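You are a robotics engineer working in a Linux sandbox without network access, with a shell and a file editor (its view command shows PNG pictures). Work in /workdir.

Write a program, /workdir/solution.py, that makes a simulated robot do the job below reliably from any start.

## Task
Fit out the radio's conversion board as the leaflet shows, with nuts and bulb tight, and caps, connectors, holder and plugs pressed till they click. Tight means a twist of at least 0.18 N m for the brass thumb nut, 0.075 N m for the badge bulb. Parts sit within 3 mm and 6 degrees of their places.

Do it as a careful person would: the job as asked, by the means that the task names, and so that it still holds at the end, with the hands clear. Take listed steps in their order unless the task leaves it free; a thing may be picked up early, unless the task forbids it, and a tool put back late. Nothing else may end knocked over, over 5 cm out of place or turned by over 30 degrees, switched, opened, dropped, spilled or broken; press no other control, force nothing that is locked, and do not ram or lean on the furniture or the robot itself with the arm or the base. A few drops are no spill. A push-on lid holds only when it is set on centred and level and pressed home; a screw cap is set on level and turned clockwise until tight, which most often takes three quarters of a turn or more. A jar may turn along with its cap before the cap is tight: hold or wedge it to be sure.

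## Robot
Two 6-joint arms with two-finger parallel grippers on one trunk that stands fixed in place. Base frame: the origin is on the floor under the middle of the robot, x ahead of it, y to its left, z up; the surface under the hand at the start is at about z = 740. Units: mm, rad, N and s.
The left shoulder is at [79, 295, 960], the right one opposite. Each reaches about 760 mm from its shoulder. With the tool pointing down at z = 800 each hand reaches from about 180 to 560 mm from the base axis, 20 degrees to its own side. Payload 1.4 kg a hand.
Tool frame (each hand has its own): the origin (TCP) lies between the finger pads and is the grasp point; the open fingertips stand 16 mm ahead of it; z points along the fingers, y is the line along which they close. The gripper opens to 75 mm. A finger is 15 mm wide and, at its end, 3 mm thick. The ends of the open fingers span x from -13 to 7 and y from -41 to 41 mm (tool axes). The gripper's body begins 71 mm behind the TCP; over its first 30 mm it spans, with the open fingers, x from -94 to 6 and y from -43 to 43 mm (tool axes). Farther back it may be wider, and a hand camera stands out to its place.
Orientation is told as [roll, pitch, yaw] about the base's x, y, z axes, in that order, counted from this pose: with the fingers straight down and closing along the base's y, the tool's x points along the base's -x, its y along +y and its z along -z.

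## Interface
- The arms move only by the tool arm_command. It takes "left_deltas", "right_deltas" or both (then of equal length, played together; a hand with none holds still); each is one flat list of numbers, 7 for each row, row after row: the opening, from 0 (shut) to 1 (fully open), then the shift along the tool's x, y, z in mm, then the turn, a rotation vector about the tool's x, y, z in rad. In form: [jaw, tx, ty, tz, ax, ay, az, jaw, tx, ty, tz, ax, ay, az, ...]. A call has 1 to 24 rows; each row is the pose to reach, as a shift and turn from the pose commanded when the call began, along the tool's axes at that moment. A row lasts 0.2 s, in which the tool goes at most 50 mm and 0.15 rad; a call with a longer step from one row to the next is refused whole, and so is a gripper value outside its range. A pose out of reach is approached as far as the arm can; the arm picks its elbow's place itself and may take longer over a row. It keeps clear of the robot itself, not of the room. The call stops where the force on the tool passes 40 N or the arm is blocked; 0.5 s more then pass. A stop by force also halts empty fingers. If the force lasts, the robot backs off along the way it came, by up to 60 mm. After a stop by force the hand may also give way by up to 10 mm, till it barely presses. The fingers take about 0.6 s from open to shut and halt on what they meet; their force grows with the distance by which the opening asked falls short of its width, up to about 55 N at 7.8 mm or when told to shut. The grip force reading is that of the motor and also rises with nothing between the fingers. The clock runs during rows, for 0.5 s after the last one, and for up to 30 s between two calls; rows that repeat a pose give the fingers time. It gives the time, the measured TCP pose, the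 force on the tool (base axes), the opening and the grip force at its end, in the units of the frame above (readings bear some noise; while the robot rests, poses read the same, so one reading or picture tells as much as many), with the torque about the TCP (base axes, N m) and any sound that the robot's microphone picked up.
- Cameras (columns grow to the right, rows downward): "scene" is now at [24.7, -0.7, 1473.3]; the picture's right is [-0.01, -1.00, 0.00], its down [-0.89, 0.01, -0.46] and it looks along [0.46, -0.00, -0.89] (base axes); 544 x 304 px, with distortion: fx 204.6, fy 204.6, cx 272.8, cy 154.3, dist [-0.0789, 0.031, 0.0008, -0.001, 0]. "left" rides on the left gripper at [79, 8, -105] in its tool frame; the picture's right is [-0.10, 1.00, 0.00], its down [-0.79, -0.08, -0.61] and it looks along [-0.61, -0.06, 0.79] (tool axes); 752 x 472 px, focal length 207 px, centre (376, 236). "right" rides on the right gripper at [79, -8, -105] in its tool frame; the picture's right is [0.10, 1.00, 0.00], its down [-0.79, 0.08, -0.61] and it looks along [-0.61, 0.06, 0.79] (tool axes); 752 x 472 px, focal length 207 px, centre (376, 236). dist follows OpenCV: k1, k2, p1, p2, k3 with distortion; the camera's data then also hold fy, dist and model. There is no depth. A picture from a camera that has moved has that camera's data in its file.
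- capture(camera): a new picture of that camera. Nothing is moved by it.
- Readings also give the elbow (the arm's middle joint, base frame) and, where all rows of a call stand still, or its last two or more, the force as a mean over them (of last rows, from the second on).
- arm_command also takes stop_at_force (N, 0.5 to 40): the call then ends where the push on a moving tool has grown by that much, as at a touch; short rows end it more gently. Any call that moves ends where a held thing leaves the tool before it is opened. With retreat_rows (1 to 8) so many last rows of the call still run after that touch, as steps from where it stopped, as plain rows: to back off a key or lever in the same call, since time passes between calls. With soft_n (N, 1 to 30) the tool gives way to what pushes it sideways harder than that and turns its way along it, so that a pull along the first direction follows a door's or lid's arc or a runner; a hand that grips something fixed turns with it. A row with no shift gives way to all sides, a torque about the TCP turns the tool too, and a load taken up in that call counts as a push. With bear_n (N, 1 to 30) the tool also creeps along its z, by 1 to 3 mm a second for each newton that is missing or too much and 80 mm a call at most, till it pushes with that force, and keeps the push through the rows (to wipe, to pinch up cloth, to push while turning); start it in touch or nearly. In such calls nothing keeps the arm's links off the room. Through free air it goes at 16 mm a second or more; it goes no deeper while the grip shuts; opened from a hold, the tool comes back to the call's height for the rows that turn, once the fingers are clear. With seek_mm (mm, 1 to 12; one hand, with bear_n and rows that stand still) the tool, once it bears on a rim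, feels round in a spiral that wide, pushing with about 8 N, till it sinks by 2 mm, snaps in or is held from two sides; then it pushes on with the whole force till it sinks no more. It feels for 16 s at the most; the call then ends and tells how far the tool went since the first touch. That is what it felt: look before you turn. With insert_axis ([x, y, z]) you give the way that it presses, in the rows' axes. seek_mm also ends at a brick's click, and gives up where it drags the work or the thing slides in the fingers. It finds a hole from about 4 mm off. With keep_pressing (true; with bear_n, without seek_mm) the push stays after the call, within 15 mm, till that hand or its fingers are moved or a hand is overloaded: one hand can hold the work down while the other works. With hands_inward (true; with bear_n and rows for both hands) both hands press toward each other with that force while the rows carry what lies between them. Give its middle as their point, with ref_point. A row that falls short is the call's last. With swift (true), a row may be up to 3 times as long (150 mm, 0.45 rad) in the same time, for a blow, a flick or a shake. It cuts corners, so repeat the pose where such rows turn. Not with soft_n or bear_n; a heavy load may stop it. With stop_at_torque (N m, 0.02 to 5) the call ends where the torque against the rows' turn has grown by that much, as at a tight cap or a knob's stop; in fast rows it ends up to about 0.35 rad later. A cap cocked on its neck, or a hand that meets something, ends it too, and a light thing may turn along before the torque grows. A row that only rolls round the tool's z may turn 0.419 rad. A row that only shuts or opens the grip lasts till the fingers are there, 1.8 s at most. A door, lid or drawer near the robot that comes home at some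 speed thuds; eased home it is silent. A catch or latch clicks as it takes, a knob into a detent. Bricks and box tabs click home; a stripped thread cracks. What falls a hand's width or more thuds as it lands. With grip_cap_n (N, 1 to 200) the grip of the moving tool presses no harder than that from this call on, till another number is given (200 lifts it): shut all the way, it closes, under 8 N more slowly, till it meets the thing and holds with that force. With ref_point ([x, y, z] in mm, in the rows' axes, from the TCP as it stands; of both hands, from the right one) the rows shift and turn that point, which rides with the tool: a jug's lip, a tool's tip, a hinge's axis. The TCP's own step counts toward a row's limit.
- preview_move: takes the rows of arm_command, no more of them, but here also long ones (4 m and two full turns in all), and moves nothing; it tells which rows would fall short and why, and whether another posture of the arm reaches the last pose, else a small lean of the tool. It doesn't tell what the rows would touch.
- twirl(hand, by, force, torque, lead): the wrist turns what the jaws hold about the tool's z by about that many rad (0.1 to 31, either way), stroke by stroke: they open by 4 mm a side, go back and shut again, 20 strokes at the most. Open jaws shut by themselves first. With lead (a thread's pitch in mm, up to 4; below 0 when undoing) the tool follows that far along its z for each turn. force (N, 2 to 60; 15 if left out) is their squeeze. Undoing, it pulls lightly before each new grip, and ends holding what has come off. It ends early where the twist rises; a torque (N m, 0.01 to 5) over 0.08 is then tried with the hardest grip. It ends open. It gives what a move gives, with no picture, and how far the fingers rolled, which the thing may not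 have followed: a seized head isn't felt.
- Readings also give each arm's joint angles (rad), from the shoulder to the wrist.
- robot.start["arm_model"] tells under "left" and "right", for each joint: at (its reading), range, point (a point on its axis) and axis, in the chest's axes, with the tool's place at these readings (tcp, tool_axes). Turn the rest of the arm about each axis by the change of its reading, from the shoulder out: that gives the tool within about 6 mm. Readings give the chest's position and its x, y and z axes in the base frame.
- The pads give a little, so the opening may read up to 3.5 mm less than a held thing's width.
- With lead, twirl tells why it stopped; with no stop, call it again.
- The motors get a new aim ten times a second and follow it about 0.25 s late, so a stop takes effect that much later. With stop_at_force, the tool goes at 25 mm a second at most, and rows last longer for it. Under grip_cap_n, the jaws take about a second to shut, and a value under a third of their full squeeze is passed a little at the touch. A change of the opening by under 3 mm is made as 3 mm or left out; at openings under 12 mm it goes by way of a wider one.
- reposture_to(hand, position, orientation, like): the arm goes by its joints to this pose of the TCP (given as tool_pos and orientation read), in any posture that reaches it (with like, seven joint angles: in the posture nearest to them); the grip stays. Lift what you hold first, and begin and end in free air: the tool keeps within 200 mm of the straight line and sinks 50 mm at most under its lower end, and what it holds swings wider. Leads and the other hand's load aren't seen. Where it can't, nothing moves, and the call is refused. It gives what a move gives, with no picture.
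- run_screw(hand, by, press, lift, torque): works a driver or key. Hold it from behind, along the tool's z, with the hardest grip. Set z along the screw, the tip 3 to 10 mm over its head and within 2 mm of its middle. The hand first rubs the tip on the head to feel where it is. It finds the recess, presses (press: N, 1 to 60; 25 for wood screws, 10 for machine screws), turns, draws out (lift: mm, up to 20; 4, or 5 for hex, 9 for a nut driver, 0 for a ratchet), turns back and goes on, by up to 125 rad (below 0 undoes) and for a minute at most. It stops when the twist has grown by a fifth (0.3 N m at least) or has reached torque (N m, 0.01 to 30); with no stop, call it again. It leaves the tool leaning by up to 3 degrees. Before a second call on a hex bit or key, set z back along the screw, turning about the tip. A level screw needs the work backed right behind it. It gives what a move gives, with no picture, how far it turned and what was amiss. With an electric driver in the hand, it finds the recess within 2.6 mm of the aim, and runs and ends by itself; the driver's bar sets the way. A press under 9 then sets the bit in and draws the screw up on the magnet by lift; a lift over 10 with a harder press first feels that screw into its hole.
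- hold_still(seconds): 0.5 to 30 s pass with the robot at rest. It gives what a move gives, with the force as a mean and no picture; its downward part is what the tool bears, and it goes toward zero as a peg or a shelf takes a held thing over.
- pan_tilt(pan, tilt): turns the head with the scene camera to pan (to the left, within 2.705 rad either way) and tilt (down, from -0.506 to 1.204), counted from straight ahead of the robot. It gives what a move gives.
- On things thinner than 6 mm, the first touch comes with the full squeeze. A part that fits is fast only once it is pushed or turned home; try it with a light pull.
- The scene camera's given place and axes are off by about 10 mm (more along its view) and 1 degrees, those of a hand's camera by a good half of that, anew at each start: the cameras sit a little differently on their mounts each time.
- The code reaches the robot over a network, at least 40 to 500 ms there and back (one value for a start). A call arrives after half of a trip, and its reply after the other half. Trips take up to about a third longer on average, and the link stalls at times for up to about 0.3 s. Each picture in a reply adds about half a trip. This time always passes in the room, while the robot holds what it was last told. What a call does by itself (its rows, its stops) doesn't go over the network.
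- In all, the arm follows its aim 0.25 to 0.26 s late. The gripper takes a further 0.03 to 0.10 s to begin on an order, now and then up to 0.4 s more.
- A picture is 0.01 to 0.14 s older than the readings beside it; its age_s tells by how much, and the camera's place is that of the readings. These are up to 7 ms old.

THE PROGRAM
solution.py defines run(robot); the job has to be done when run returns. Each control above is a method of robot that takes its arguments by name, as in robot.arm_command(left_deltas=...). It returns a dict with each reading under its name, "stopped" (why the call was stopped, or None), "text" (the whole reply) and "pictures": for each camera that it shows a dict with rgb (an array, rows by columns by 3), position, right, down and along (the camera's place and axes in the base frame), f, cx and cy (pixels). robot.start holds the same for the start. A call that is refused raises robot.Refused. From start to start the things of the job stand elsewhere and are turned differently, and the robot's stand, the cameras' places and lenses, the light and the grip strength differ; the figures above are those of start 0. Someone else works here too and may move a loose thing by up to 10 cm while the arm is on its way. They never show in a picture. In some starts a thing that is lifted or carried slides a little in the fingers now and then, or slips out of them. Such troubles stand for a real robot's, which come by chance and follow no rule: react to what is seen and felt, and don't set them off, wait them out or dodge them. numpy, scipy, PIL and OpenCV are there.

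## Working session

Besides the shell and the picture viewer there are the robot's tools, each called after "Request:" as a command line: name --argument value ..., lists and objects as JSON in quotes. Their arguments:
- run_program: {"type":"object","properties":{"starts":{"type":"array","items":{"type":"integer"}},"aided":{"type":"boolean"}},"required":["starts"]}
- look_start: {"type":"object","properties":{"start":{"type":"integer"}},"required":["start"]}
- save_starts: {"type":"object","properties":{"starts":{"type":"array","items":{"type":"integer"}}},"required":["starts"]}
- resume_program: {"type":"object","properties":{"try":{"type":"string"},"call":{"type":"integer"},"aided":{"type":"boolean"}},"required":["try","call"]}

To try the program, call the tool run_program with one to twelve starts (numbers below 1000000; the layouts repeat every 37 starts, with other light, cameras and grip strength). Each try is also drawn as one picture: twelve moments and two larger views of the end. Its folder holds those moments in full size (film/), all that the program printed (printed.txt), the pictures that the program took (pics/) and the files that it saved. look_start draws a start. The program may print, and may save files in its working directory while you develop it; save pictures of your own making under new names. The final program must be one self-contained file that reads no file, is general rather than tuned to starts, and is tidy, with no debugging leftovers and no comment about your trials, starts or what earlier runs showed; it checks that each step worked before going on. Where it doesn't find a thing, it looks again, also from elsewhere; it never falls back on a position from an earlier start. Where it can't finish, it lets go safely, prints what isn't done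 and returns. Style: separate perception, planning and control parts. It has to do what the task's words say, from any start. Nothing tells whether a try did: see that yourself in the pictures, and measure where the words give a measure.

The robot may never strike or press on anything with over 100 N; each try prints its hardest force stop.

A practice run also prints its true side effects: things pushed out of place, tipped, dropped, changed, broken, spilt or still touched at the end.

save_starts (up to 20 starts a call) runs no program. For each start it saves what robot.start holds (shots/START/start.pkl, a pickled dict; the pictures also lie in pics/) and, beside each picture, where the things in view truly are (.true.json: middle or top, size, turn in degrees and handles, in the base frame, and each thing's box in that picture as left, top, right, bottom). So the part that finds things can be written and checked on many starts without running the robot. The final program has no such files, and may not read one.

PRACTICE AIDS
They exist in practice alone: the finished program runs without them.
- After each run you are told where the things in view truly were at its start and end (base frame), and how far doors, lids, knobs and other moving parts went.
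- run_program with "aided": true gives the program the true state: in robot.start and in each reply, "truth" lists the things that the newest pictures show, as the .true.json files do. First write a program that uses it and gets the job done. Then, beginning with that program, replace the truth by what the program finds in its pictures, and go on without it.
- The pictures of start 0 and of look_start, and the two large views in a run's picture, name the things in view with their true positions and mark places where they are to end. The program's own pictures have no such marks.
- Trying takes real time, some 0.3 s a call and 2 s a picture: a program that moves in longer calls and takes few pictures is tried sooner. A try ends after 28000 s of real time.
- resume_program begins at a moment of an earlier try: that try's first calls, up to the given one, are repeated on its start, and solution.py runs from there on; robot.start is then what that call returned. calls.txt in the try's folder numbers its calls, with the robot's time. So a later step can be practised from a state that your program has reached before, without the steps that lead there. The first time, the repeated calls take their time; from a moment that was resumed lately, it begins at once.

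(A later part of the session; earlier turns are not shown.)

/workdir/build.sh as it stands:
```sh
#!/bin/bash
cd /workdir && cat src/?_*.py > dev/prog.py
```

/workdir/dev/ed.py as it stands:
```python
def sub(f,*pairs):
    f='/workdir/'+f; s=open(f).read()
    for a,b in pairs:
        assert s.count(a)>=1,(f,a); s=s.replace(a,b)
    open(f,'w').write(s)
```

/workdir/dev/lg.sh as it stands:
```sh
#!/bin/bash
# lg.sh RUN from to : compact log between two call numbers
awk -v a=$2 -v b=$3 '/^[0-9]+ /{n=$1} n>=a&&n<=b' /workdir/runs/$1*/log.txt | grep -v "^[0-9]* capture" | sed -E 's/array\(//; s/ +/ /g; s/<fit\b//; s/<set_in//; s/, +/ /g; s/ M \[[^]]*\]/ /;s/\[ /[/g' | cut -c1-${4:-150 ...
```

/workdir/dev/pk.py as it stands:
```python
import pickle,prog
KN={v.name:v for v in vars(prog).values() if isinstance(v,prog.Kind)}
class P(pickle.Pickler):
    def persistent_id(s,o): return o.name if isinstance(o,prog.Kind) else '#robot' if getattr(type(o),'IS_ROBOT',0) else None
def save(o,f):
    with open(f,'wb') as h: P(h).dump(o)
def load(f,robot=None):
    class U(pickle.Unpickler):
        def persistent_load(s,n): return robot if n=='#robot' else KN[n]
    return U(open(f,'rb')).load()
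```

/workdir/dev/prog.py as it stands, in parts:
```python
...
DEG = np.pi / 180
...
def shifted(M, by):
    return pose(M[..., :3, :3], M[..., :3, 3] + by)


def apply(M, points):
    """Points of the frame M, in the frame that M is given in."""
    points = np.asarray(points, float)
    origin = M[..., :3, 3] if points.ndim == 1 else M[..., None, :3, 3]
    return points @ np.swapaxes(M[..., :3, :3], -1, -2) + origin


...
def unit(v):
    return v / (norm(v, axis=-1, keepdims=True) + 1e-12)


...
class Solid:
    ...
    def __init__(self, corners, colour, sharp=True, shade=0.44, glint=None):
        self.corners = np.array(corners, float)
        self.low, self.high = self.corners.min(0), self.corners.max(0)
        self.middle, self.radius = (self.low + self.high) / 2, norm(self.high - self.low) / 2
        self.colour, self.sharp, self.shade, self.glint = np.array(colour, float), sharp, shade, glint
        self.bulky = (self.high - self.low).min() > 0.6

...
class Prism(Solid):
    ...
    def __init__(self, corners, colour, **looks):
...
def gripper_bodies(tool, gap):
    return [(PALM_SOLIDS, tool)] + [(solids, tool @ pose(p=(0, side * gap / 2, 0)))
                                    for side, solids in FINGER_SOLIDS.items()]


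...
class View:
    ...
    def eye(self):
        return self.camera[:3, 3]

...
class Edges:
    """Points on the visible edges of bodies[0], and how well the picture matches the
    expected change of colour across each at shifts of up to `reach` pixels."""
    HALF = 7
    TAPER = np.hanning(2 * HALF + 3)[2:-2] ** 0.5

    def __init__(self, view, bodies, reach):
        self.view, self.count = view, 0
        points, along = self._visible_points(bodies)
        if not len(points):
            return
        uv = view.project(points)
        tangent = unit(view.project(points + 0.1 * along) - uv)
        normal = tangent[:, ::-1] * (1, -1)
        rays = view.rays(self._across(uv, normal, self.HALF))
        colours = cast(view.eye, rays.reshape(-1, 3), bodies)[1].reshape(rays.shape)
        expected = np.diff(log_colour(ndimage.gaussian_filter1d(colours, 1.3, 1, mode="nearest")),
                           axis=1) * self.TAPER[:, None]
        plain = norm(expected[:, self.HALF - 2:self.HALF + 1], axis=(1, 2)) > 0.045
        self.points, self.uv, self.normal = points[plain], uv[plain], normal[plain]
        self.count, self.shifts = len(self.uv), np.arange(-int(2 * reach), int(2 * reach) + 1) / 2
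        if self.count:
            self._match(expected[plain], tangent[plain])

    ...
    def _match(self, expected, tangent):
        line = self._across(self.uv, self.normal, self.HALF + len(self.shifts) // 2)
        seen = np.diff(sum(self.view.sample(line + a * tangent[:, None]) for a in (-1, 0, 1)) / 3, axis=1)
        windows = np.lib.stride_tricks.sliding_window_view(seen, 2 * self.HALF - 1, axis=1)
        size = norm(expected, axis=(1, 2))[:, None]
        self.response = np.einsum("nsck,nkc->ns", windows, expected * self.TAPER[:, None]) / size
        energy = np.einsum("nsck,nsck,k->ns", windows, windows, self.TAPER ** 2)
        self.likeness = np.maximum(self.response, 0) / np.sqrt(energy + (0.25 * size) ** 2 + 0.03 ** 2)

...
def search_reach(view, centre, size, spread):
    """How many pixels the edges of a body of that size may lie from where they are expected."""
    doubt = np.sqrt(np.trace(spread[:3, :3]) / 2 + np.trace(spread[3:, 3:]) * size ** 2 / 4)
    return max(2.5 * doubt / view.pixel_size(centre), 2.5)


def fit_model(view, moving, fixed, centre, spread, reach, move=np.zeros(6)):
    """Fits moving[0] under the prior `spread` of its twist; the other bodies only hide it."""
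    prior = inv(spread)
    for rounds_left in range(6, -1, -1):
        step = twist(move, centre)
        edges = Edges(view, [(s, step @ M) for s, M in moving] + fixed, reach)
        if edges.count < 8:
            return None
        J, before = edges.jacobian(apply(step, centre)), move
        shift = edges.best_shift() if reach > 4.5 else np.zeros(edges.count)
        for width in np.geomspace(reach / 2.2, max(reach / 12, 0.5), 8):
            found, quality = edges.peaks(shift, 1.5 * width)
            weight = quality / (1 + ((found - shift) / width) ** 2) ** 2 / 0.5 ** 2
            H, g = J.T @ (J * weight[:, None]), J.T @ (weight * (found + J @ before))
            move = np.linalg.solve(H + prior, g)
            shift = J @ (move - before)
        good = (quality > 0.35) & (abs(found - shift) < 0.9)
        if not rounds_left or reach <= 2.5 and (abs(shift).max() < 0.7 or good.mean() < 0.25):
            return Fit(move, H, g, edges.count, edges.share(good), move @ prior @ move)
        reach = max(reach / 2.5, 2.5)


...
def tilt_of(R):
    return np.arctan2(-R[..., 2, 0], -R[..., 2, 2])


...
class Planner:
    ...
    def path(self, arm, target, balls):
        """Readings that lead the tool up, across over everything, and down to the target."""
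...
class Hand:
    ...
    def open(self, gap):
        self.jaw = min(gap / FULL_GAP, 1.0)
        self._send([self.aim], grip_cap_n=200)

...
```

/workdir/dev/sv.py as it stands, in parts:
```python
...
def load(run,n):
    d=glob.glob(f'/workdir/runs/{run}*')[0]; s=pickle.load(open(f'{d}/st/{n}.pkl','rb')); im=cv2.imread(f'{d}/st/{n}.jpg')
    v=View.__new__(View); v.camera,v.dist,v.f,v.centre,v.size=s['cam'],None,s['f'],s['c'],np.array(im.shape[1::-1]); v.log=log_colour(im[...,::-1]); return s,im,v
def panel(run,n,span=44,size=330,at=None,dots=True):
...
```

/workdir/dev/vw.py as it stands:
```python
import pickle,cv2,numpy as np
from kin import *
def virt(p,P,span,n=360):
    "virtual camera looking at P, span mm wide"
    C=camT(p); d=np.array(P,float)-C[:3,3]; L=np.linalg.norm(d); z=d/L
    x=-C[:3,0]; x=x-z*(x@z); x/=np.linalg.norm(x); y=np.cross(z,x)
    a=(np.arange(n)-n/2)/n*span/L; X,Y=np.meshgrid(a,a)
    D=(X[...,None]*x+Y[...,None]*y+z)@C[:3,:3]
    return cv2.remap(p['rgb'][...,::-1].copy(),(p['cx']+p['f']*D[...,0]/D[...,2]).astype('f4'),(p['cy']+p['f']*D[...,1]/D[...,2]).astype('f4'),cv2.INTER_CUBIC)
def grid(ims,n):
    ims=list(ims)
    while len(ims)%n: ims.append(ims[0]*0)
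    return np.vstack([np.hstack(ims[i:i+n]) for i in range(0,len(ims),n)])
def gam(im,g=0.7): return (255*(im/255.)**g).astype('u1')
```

View /workdir/v/a.png

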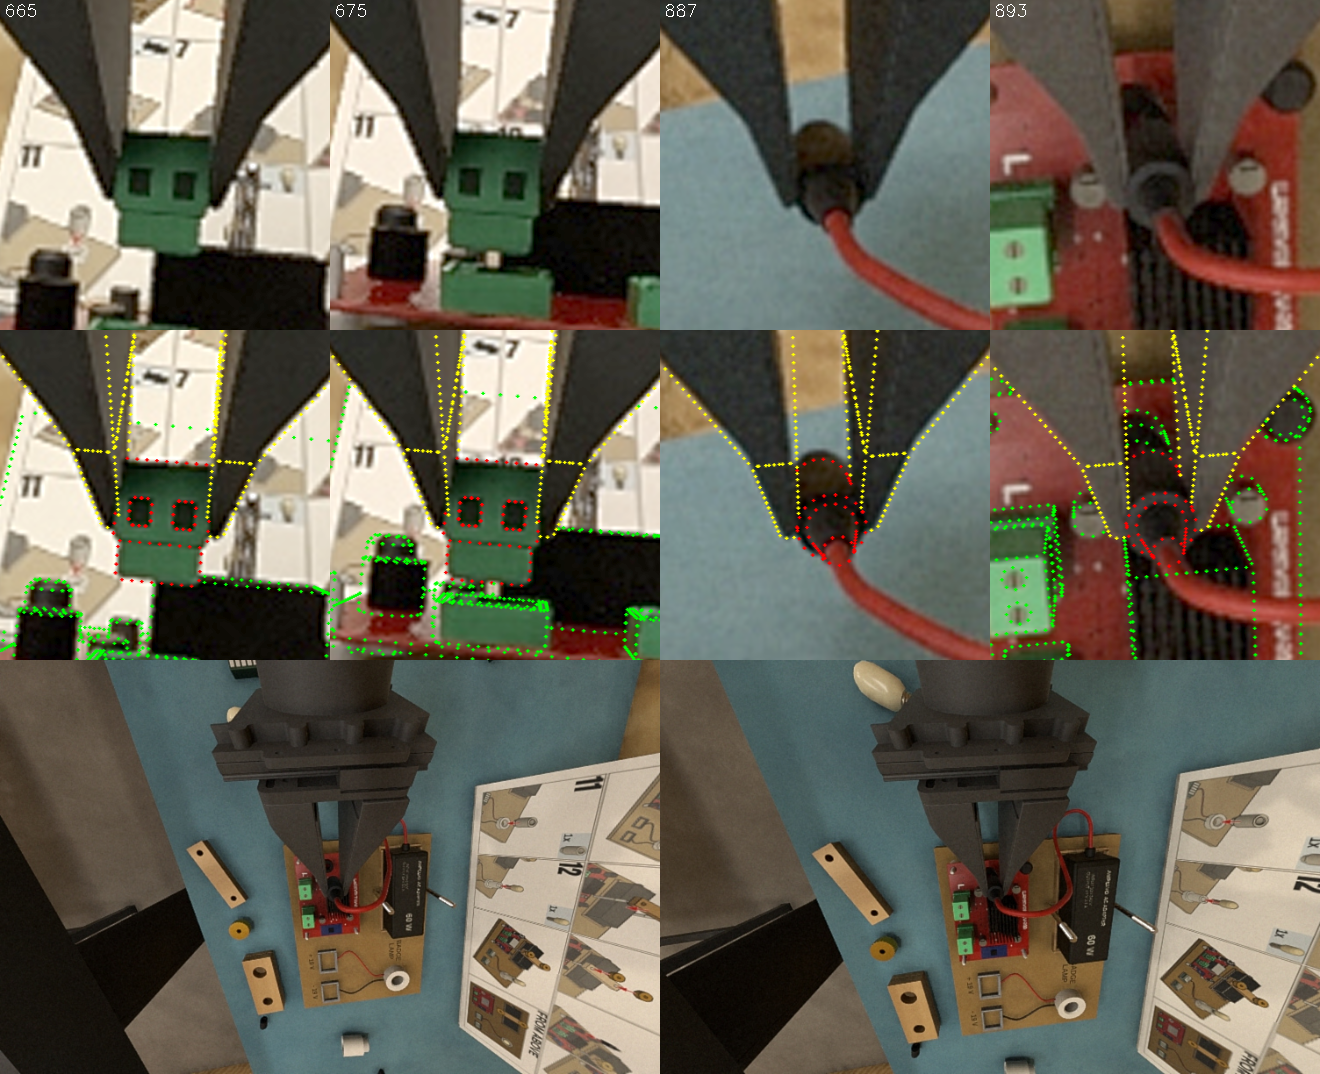

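```bash
cd /workdir/dev; OMP_NUM_THREADS=1 python3 sv.py 023_start0 222 226 252 260 s30
```

```text
(no output)
```

View /workdir/v/a.png

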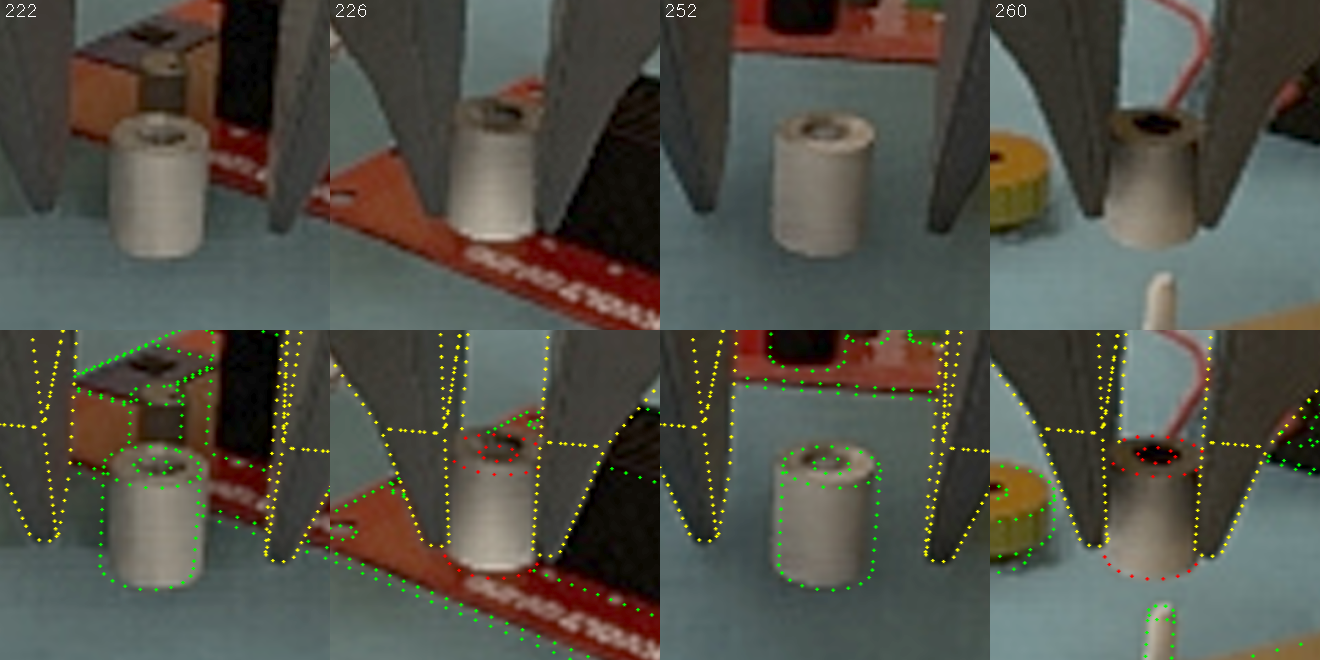

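```bash
cd /workdir/dev; cat > x1.py <<'E'
"""held frames -> held.pkl"""
from sv import *
import os,re
out=[]
for d in sorted(glob.glob('/workdir/runs/0[12]*')):
    if not os.path.isdir(d+'/st'): continue
    ns=sorted(int(f[:-4]) for f in os.listdir(d+'/st') if f.endswith('pkl')); seg=None; k=0
    for n in ns:
        s=pickle.load(open(f'{d}/st/{n}.pkl','rb'))
        h=[(i,t) for i,t in enumerate(s['things']) if t[2] and t[0]!='open fingers' and norm(t[1][:3,3]-s['tool'][:3,3])<70]
        if not h or not os.path.exists(f'{d}/st/{n}.jpg'): seg=None; continue
        i,t=h[0]
        if seg is None or seg[0]!=t[0]: seg=(t[0],inv(s['tool'])@t[1],n); k=0
        k+=1
        if k<=5: out.append((os.path.basename(d),n,i,t[0],seg[1],seg[2]))
pickle.dump(out,open('held.pkl','wb'))
from collections import Counter
print(len(out),Counter(o[3] for o in out),Counter(o[0] for o in out))
E
OMP_NUM_THREADS=1 python3 x1.py
```

```text
321 Counter({'spacer': 108, 'lamp holder': 44, 'cap': 38, 'plug': 35, 'lever connector': 22, 'power supply': 18, 'terminal block': 17, 'amplifier': 14, 'thumb nut': 11, 'clamp bar': 8, 'bulb': 6}) Counter({'023_start0': 129, '023_start74': 52, '015_start0': 34, '017_start0': 31, '023_start37': 20, '017_start74': 17, '011_start0': 15, '017_start37': 9, '014_start0': 8, '018_start37': 3, '019_start74': 3})
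```

```bash
cd /workdir; python3 - <<'E'
import sys; sys.path.insert(0,'dev')
from ed import sub
sub('src/d_vision.py',
('''    """Points on the visible edges of bodies[0], and how well the picture matches the
    expected change of colour across each at shifts of up to `reach` pixels."""''',
'''    """Points on the visible edges of bodies[0], and how well the picture matches the
    expected change of colour across each at shifts of up to `reach` pixels. Shadows upset
    the colours: a change of the right shape but another colour counts by `leniency`."""'''),
('''    def __init__(self, view, bodies, reach):
        self.view, self.count = view, 0''','''    def __init__(self, view, bodies, reach, leniency=0.0):
        self.view, self.leniency, self.count = view, leniency, 0'''),
('''        self.response = np.einsum("nsck,nkc->ns", windows, expected * self.TAPER[:, None]) / size
''','''        shape = np.linalg.svd(expected, full_matrices=False)[0][:, :, 0] * self.TAPER
        self.response = np.maximum(np.einsum("nsck,nkc->ns", windows, expected * self.TAPER[:, None]) / size,
                                   self.leniency * norm(np.einsum("nsck,nk->nsc", windows, shape), axis=2))
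'''),
('''np.maximum(self.response, 0) / np.sqrt(energy + (0.25 * size) ** 2 + 0.03 ** 2)''','''self.response / np.sqrt(energy + ((0.25 - FL * self.leniency) * size) ** 2 + 0.03 ** 2)'''),
('''def fit_model(view, moving, fixed, centre, spread, reach, move=np.zeros(6)):''','''FL = 0.15
def fit_model(view, moving, fixed, centre, spread, reach, move=np.zeros(6), leniency=0.0):'''),
('''for s, M in moving] + fixed, reach)''','''for s, M in moving] + fixed, reach, leniency)'''))
E
./build.sh; cd dev; cat > x2.py <<'E'
from sv import *
import prog
H=pickle.load(open('held.pkl','rb'))[::2]
def setup(o):
    run,n,i,name,local,_=o; s,im,v=load(run,n); kind=pk.KN[name]; M=s['tool']@local
    oth=[(pk.KN[k].solids,N) for j,(k,N,h) in enumerate(s['things']) if j!=i and k!='open fingers' and norm(N[:3,3]-M[:3,3])<260]+gripper_bodies(s['tool'],s['gap'])
    return s,v,kind,M,oth
def cov(R,sd):
    A=np.kron(np.eye(2),R); return A@np.diag(np.square(sd))@A.T
def fit(v,kind,M,oth,S,reach,L):
    mid=apply(M,kind.middle); return fit_model(v,[(kind.solids,M)],oth,mid,S,min(search_reach(v,mid,kind.radius,S),reach),leniency=L)
if __name__=='__main__':
  res={}
  for o in H:
    s,v,kind,M,oth=setup(o); R=s['tool'][:3,:3]; S0=cov(R,[.7,.4,.7,.6*DEG,1.2*DEG,.6*DEG]); mid=apply(M,kind.middle); sight=unit(mid-v.eye); perp=unit(np.cross(sight,R[:,1]))
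    for L,F in((0,0),(.8,0),(.8,.15),(.9,.15)):
        prog.FL=F
        f=fit(v,kind,M,oth,S0,2.5,L); g=[fit(v,kind,shifted(M,perp*d),oth,S0,2.5,L) for d in(3.5,-3.5)]
        if f: res.setdefault((kind.name,L,F),[]).append((f.share,max(x.share if x else 0 for x in g),f.move[:3]@perp))
  for k in sorted(res):
    a=np.array(res[k]); print(k,len(a),'right',np.percentile(a[:,0],(0,10,50)).round(2),'wrong',np.percentile(a[:,1],(50,90)).round(2),'diff',np.percentile(a[:,0]-a[:,1],(0,10,50)).round(2),'perp %.2f %.2f'%(a[:,2].mean(),a[:,2].std()))
E
OMP_NUM_THREADS=1 python3 x2.py
```

```text
('amplifier', 0, 0) 9 right [0.06 0.11 0.34] wrong [0.22 0.63] diff [-0.57 -0.51  0.05] perp -0.58 0.69
('amplifier', 0.8, 0) 9 right [0.18 0.19 0.69] wrong [0.58 0.74] diff [-0.55 -0.5  -0.01] perp -0.63 0.82
('amplifier', 0.8, 0.15) 9 right [0.22 0.22 0.62] wrong [0.64 0.77] diff [-0.54 -0.51 -0.02] perp -0.67 0.75
('amplifier', 0.9, 0.15) 9 right [0.24 0.26 0.68] wrong [0.7 0.8] diff [-0.53 -0.51 -0.01] perp -0.47 0.69
('bulb', 0, 0) 2 right [0.72 0.73 0.76] wrong [0.65 0.71] diff [-0.    0.02  0.11] perp 0.51 0.55
('bulb', 0.8, 0) 2 right [0.72 0.73 0.76] wrong [0.69 0.72] diff [-0.    0.02  0.08] perp 0.51 0.55
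('bulb', 0.8, 0.15) 2 right [0.72 0.73 0.76] wrong [0.48 0.68] diff [-0.    0.06  0.28] perp 0.51 0.55
('bulb', 0.9, 0.15) 2 right [0.72 0.73 0.76] wrong [0.54 0.69] diff [-0.    0.04  0.22] perp 0.51 0.55
('cap', 0, 0) 18 right [0.23 0.46 0.67] wrong [0.13 0.25] diff [0.07 0.34 0.47] perp 0.07 0.53
('cap', 0.8, 0) 18 right [0.55 0.61 0.74] wrong [0.24 0.33] diff [0.2  0.33 0.53] perp 0.09 0.55
('cap', 0.8, 0.15) 18 right [0.55 0.62 0.78] wrong [0.26 0.37] diff [0.18 0.29 0.5 ] perp 0.09 0.55
('cap', 0.9, 0.15) 18 right [0.55 0.66 0.81] wrong [0.34 0.43] diff [0.1  0.3  0.46] perp 0.10 0.56
('clamp bar', 0, 0) 3 right [0.87 0.88 0.9 ] wrong [0.33 0.54] diff [0.31 0.36 0.55] perp -0.47 0.28
('clamp bar', 0.8, 0) 3 right [0.94 0.94 0.94] wrong [0.35 0.61] diff [0.26 0.32 0.59] perp -0.47 0.28
('clamp bar', 0.8, 0.15) 3 right [0.96 0.96 0.96] wrong [0.4  0.63] diff [0.29 0.34 0.56] perp -0.47 0.28
('clamp bar', 0.9, 0.15) 3 right [0.97 0.97 0.97] wrong [0.42 0.43] diff [0.54 0.54 0.54] perp -0.47 0.28
('lamp holder', 0, 0) 22 right [0.45 0.48 0.62] wrong [0.25 0.63] diff [-0.01  0.01  0.35] perp -0.60 0.27
('lamp holder', 0.8, 0) 22 right [0.49 0.61 0.67] wrong [0.27 0.67] diff [-0.08 -0.03  0.4 ] perp -0.61 0.29
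('lamp holder', 0.8, 0.15) 22 right [0.48 0.63 0.67] wrong [0.31 0.7 ] diff [-0.1  -0.04  0.36] perp -0.62 0.29
('lamp holder', 0.9, 0.15) 22 right [0.48 0.63 0.69] wrong [0.34 0.72] diff [-0.1  -0.02  0.35] perp -0.62 0.29
('lever connector', 0, 0) 11 right [0.57 0.59 0.79] wrong [0.56 0.69] diff [-0.12 -0.01  0.24] perp -0.27 0.80
('lever connector', 0.8, 0) 11 right [0.58 0.61 0.79] wrong [0.58 0.69] diff [-0.11 -0.02  0.23] perp -0.26 0.79
('lever connector', 0.8, 0.15) 11 right [0.65 0.69 0.79] wrong [0.61 0.72] diff [-0.02 -0.02  0.25] perp -0.25 0.79
('lever connector', 0.9, 0.15) 11 right [0.65 0.69 0.79] wrong [0.63 0.75] diff [-0.06 -0.01  0.24] perp -0.25 0.79
('plug', 0, 0) 18 right [0.5  0.53 0.71] wrong [0.16 0.21] diff [0.23 0.33 0.56] perp 0.40 0.17
('plug', 0.8, 0) 18 right [0.6  0.66 0.74] wrong [0.23 0.3 ] diff [0.35 0.37 0.51] perp 0.42 0.17
('plug', 0.8, 0.15) 18 right [0.61 0.67 0.75] wrong [0.24 0.36] diff [0.28 0.36 0.49] perp 0.42 0.17
('plug', 0.9, 0.15) 18 right [0.64 0.68 0.75] wrong [0.33 0.4 ] diff [0.27 0.31 0.44] perp 0.43 0.16
('power supply', 0, 0) 9 right [0.47 0.56 0.63] wrong [0.53 0.63] diff [-0.04 -0.02  0.05] perp 0.08 0.26
('power supply', 0.8, 0) 9 right [0.58 0.61 0.65] wrong [0.56 0.58] diff [0.05 0.06 0.08] perp 0.05 0.27
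('power supply', 0.8, 0.15) 9 right [0.6  0.63 0.65] wrong [0.56 0.59] diff [0.06 0.06 0.07] perp 0.06 0.28
('power supply', 0.9, 0.15) 9 right [0.58 0.64 0.66] wrong [0.59 0.62] diff [0.04 0.04 0.05] perp 0.05 0.28
('spacer', 0, 0) 53 right [0.   0.11 0.44] wrong [0.17 0.44] diff [-0.63 -0.07  0.25] perp -0.12 0.65
('spacer', 0.8, 0) 53 right [0.04 0.37 0.65] wrong [0.24 0.5 ] diff [-0.85 -0.04  0.39] perp -0.13 0.75
('spacer', 0.8, 0.15) 53 right [0.04 0.26 0.7 ] wrong [0.32 0.49] diff [-0.96 -0.09  0.37] perp -0.11 0.72
('spacer', 0.9, 0.15) 53 right [0.12 0.38 0.7 ] wrong [0.33 0.57] diff [-0.88 -0.03  0.34] perp -0.15 0.74
('terminal block', 0, 0) 9 right [0.52 0.65 0.76] wrong [0.2 0.3] diff [0.22 0.39 0.69] perp -0.29 0.74
('terminal block', 0.8, 0) 9 right [0.65 0.68 0.91] wrong [0.23 0.29] diff [0.33 0.4  0.71] perp -0.30 0.74
('terminal block', 0.8, 0.15) 9 right [0.68 0.71 0.91] wrong [0.29 0.35] diff [0.38 0.39 0.67] perp -0.30 0.74
('terminal block', 0.9, 0.15) 9 right [0.73 0.74 0.93] wrong [0.32 0.37] diff [0.22 0.37 0.68] perp -0.30 0.74
('thumb nut', 0, 0) 7 right [0.39 0.44 0.6 ] wrong [0.06 0.14] diff [0.26 0.3  0.55] perp -0.34 0.30
('thumb nut', 0.8, 0) 7 right [0.61 0.63 0.75] wrong [0.1  0.22] diff [0.4  0.41 0.59] perp -0.33 0.30
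('thumb nut', 0.8, 0.15) 7 right [0.67 0.68 0.76] wrong [0.17 0.26] diff [0.38 0.43 0.59] perp -0.34 0.30
('thumb nut', 0.9, 0.15) 7 right [0.71 0.72 0.78] wrong [0.19 0.29] diff [0.38 0.44 0.6 ] perp -0.34 0.30
```

```bash
cd /workdir/dev; cat > x3.py <<'E'
from x2 import *
H=pickle.load(open('held.pkl','rb'))
for o in H:
    s,v,kind,M,oth=setup(o); R=s['tool'][:3,:3]; S0=cov(R,[.7,.4,.7,.6*DEG,1.2*DEG,.6*DEG]); mid=apply(M,kind.middle); sight=unit(mid-v.eye); perp=unit(np.cross(sight,R[:,1]))
    f=fit(v,kind,M,oth,S0,2.5,.8)
    if f and f.share<.55:
        g=fit(v,kind,M,oth,cov(R,[3,.4,3,.6*DEG,5*DEG,.6*DEG]),12,.8)
        print(o[0],o[1],o[5],kind.name,'tilt %.0f'%(tilt_of(R)/DEG),f.count,'%.2f'%f.share,g and '%d %.2f perp %.1f'%(g.count,g.share,g.move[:3]@perp),g and (g.move[:3]@R).round(1),g and (g.move[3:]@R/DEG).round(0))
E
OMP_NUM_THREADS=1 python3 x3.py
```

```text
011_start0 190 190 amplifier tilt 35 889 0.22 885 0.76 perp 2.5 [-1.2  0.1 -2.8] [-0. -0. -0.]
011_start0 192 190 amplifier tilt 34 882 0.26 925 0.73 perp -1.9 [1.3 0.1 1.6] [ 0. -4.  0.]
011_start0 199 190 amplifier tilt 35 881 0.25 931 0.73 perp -2.0 [1.4 0.1 1.5] [ 0. -3.  0.]
014_start0 56 42 spacer tilt -22 27 0.52 27 0.52 perp -0.9 [ 0.7 -0.1  0.5] [-0. -2. -0.]
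014_start0 84 71 spacer tilt -17 17 0.08 17 0.38 perp -1.4 [1.4 0.  0.4] [ 0. -1.  0.]
015_start0 75 75 spacer tilt -15 28 0.10 29 0.85 perp -2.0 [1.9 0.1 0.8] [0. 0. 0.]
015_start0 78 75 spacer tilt -16 28 0.16 28 0.67 perp -2.0 [1.7 0.  1.1] [0. 0. 0.]
015_start0 104 104 spacer tilt 30 28 0.04 21 0.82 perp 2.2 [-1.8  0.  -1.3] [-0. -0.  0.]
015_start0 106 104 spacer tilt 31 31 0.24 29 0.74 perp 2.2 [-2.9  0.1  0.4] [ 0.  1. -0.]
015_start0 112 104 spacer tilt 26 29 0.18 27 0.64 perp 2.0 [-2.2 -0.  -0.3] [-0.  2.  0.]
015_start0 138 135 spacer tilt -1 28 0.51 30 0.56 perp -0.6 [ 0.1 -0.   1. ] [-0.  1. -0.]
015_start0 184 181 amplifier tilt 34 880 0.23 930 0.70 perp -4.7 [2.7 0.1 4.5] [ 0. -4.  0.]
015_start0 190 181 amplifier tilt 31 899 0.22 916 0.73 perp -4.7 [2.7 0.1 4.5] [ 0. -4.  0.]
015_start0 310 292 cap tilt 4 42 0.55 46 0.55 perp 0.7 [-0.1 -0.  -1.2] [-0.  3.  0.]
017_start0 92 82 spacer tilt 25 27 0.43 28 0.54 perp 0.4 [-0.9  0.   0.6] [ 0.  1. -0.]
017_start0 155 153 cap tilt 51 48 0.55 48 0.74 perp 0.7 [-3.2  0.3  3.6] [-0. -0.  0.]
019_start74 159 150 bulb tilt -37 54 0.45 58 0.40 perp -0.3 [ 0.4  0.  -0.1] [0. 1. 0.]
023_start0 47 45 spacer tilt 36 26 0.28 27 0.34 perp 0.8 [-0.9 -0.1  0.1] [-0.  1.  0.]
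023_start0 89 85 spacer tilt 36 30 0.46 28 0.61 perp 0.2 [-2.3  0.2  3.3] [-0. -1.  0.]
023_start0 204 204 spacer tilt 35 26 0.39 26 0.44 perp 1.2 [ 0.4  0.  -3.1] [-0. -0.  0.]
023_start0 206 204 spacer tilt 51 26 0.47 26 0.49 perp 0.9 [-1.1 -0.2 -0. ] [-0.  1.  0.]
023_start0 213 204 spacer tilt 52 14 0.18 16 0.51 perp 2.1 [-1.7 -0.1 -1.1] [ 0.  6. -0.]
023_start0 258 256 spacer tilt 29 32 0.54 29 0.31 perp 3.8 [-2.9 -0.1 -2.5] [-0.  3.  0.]
023_start0 260 256 spacer tilt 29 32 0.52 31 0.57 perp 0.4 [-0.6  0.1  0.2] [-0.  1.  0.]
023_start0 262 256 spacer tilt 29 32 0.44 31 0.52 perp 0.5 [-0.5  0.1 -0.1] [ 0.  1. -0.]
023_start0 269 256 spacer tilt 30 32 0.23 28 0.33 perp 2.5 [-0.8  0.  -3.3] [ 0. -1. -0.]
023_start0 290 284 spacer tilt 32 31 0.49 32 0.46 perp -0.8 [ 1.6  0.1 -1.1] [-0. -1.  0.]
023_start0 296 284 spacer tilt 55 27 0.22 27 0.17 perp 1.3 [-1.  -0.1 -0.8] [-0.  1.  0.]
023_start0 318 316 spacer tilt 36 32 0.54 32 0.55 perp -0.9 [ 1.6  0.  -0.8] [ 0.  3. -0.]
023_start0 327 316 spacer tilt 37 22 0.46 24 0.54 perp -0.6 [ 1.   0.  -0.4] [-0.  1.  0.]
023_start0 426 415 spacer tilt 31 24 0.41 27 0.20 perp -2.5 [2.5 0.1 0.8] [ 0. -1. -0.]
023_start0 505 503 spacer tilt 30 28 0.52 31 0.53 perp -0.3 [ 0.5  0.1 -0.3] [-0.  2.  0.]
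023_start0 507 503 spacer tilt 29 28 0.50 31 0.52 perp -0.2 [ 0.4  0.1 -0.1] [-0.  1.  0.]
023_start0 509 503 spacer tilt 29 28 0.42 31 0.53 perp -0.3 [0.3 0.1 0. ] [-0.  1.  0.]
023_start0 512 503 spacer tilt 31 22 0.42 26 0.38 perp -3.6 [ 3.3 -0.1  1.6] [ 0. -0. -0.]
023_start0 551 540 spacer tilt -1 25 0.47 31 0.42 perp -3.4 [ 3.8 -0.3  0.5] [-0. -2. -0.]
023_start0 1212 1206 plug tilt -50 60 0.45 62 0.55 perp 0.7 [ 0.4  0.  -2.2] [ 0. -1.  0.]
023_start74 556 550 lamp holder tilt -36 91 0.48 92 0.50 perp -0.6 [0.1 0.2 0.9] [-0.  0. -0.]
023_start74 563 550 lamp holder tilt -36 90 0.49 92 0.54 perp -0.8 [ 0.2 -0.   1.2] [0. 0. 0.]
```

```bash
cd /workdir/dev; cat > x4.py <<'E'
from x2 import *
import os
prog.FL=.15
rng=np.random.default_rng(0); res={}
for run,step in(('023_start0',9),('023_start37',3),('023_start74',12),('017_start0',6)):
    ns=sorted(int(f[:-4]) for f in os.listdir(f'/workdir/runs/{run}/st') if f.endswith('pkl'))[12::step]
    for n in ns:
        s,im,v=load(run,n); T=[(pk.KN[k],M,h) for k,M,h in s['things'] if k!='open fingers']; B=T[0][1]
        onb=lambda u: not u[2] and u[1][2,3]>752 and abs(apply(inv(B),u[1][:3,3])[:2]/(130,95)).max()<1
        near=min([u for u in T[2:] if not u[2] and not onb(u)],key=lambda u:norm(u[1][:3,3]-s['tool'][:3,3]))
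        for t in (T[0],near):
            if t is near and norm(t[1][:3,3]-s['tool'][:3,3])>70: continue
            fam=[t]+[u for u in T[1:] if t is T[0] and onb(u)]; mid=apply(t[1],t[0].middle)
            oth=[(u[0].solids,u[1]) for u in T if not any(u is x for x in fam) and norm(u[1][:3,3]-mid)<300]+gripper_bodies(s['tool'],s['gap'])
            S=np.diag(np.square([1.3,1.3,1,.3*DEG,.3*DEG,.4*DEG if t is T[0] else 2*DEG])); a=rng.random()*6.3; off=np.r_[np.cos(a),np.sin(a),0]*(9 if t is T[0] else 25)
            for L in(0,.8):
                r=[fit_model(v,[(u[0].solids,shifted(u[1],o)) for u in fam],oth,mid+o,S,min(search_reach(v,mid,t[0].radius,S),16),leniency=L) for o in(np.zeros(3),off)]
                if r[0] and r[0].count>=min(.5*t[0].radius+6,60): res.setdefault(('board' if t is T[0] else 'loose',L),[]).append((r[0].share,r[1].share if r[1] and r[1].surprise<50 else 0,r[0].count,n,run,t[0].name))
for k in sorted(res):
    a=np.array([x[:3] for x in res[k]]); print(k,len(a),'right',np.percentile(a[:,0],(0,3,10,50)).round(2),'wrong',np.percentile(a[:,1],(50,90,97,100)).round(2))
    print('   ',[(x[4][-3:],x[3],x[5][:5],x[2],round(float(x[0]),2)) for x in sorted(res[k])[:6]])
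E
OMP_NUM_THREADS=1 python3 x4.py
```

```text
('board', 0) 78 right [0.38 0.43 0.57 0.73] wrong [0.21 0.69 0.77 0.85]
    [('t37', 151, 'board', 319, 0.38), ('t37', 127, 'board', 347, 0.42), ('t37', 139, 'board', 323, 0.42), ('t37', 50, 'board', 548, 0.43), ('t37', 78, 'board', 552, 0.5), ('t37', 117, 'board', 554, 0.54)]
('board', 0.8) 78 right [0.51 0.54 0.67 0.8 ] wrong [0.31 0.59 0.8  0.86]
    [('t37', 151, 'board', 321, 0.51), ('t37', 139, 'board', 324, 0.52), ('t37', 50, 'board', 549, 0.53), ('t37', 127, 'board', 347, 0.55), ('rt0', 160, 'board', 202, 0.6), ('t37', 78, 'board', 552, 0.61)]
('loose', 0) 22 right [0.   0.28 0.54 0.75] wrong [0.03 0.11 0.18 0.22]
    [('rt0', 33, 'space', 45, 0.0), ('rt0', 802, 'termi', 86, 0.44), ('rt0', 776, 'termi', 152, 0.54), ('t37', 86, 'clamp', 155, 0.54), ('rt0', 503, 'lamp ', 101, 0.63), ('t37', 63, 'power', 293, 0.63)]
('loose', 0.8) 22 right [0.05 0.42 0.69 0.81] wrong [0.09 0.23 0.48 0.79]
    [('rt0', 33, 'space', 45, 0.05), ('t37', 63, 'power', 293, 0.63), ('t37', 33, 'power', 300, 0.68), ('rt0', 201, 'cap', 71, 0.77), ('rt0', 776, 'termi', 152, 0.77), ('t37', 111, 'bulb', 111, 0.78)]
```

```bash
cd /workdir; for n in 558 644 802 872; do dev/lg.sh 023_start0 $((n-1)) $((n+3)) 120| grep track; echo; done; cd dev; cat > x5.py <<'E'
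from sv import *
cv2.imwrite('/workdir/v/a.png',grid([panel('023_start0',n,sp) for n,sp in((558,130),(644,50),(802,50),(872,110))],4))
E
OMP_NUM_THREADS=1 python3 x5.py
```

```text
 track board None None
 track amplifier False (670 0.14 2.4 [1.01 0.44 0.17 0.05 -0.16 0.01]))
 track board None None

 track board None None
 track terminal block False (128 0.1 5.2 [-0.26 1.02 -1.39 -0.08 -0.18 -0.13]))
 track board None None

 track board True (320 0.88 17.1 [-1.09 -0.32 -1.88 -0.36 0.28 -0.1 ]))
 track terminal block False (87 0.43 0.6 [-0.14 -0.2  -0.15 0.39 -0.01 0.05]))
 track board True (321 0.88 5.2 [0.14 0.22 -0.21 -0.17 0.05 -0.11]))

 track board True (347 0.69 8.0 [-1.39 -1.02 -0.05 -0.03 0.05 -0.34]))
 track plug False (54 0.0 0.0 [-0.  0.02 -0.01 0.  0.  0.02]))
 track board True (347 0.7 2.6 [0.03 -0.38 -0.1  -0.  -0.  -0.18]))
```

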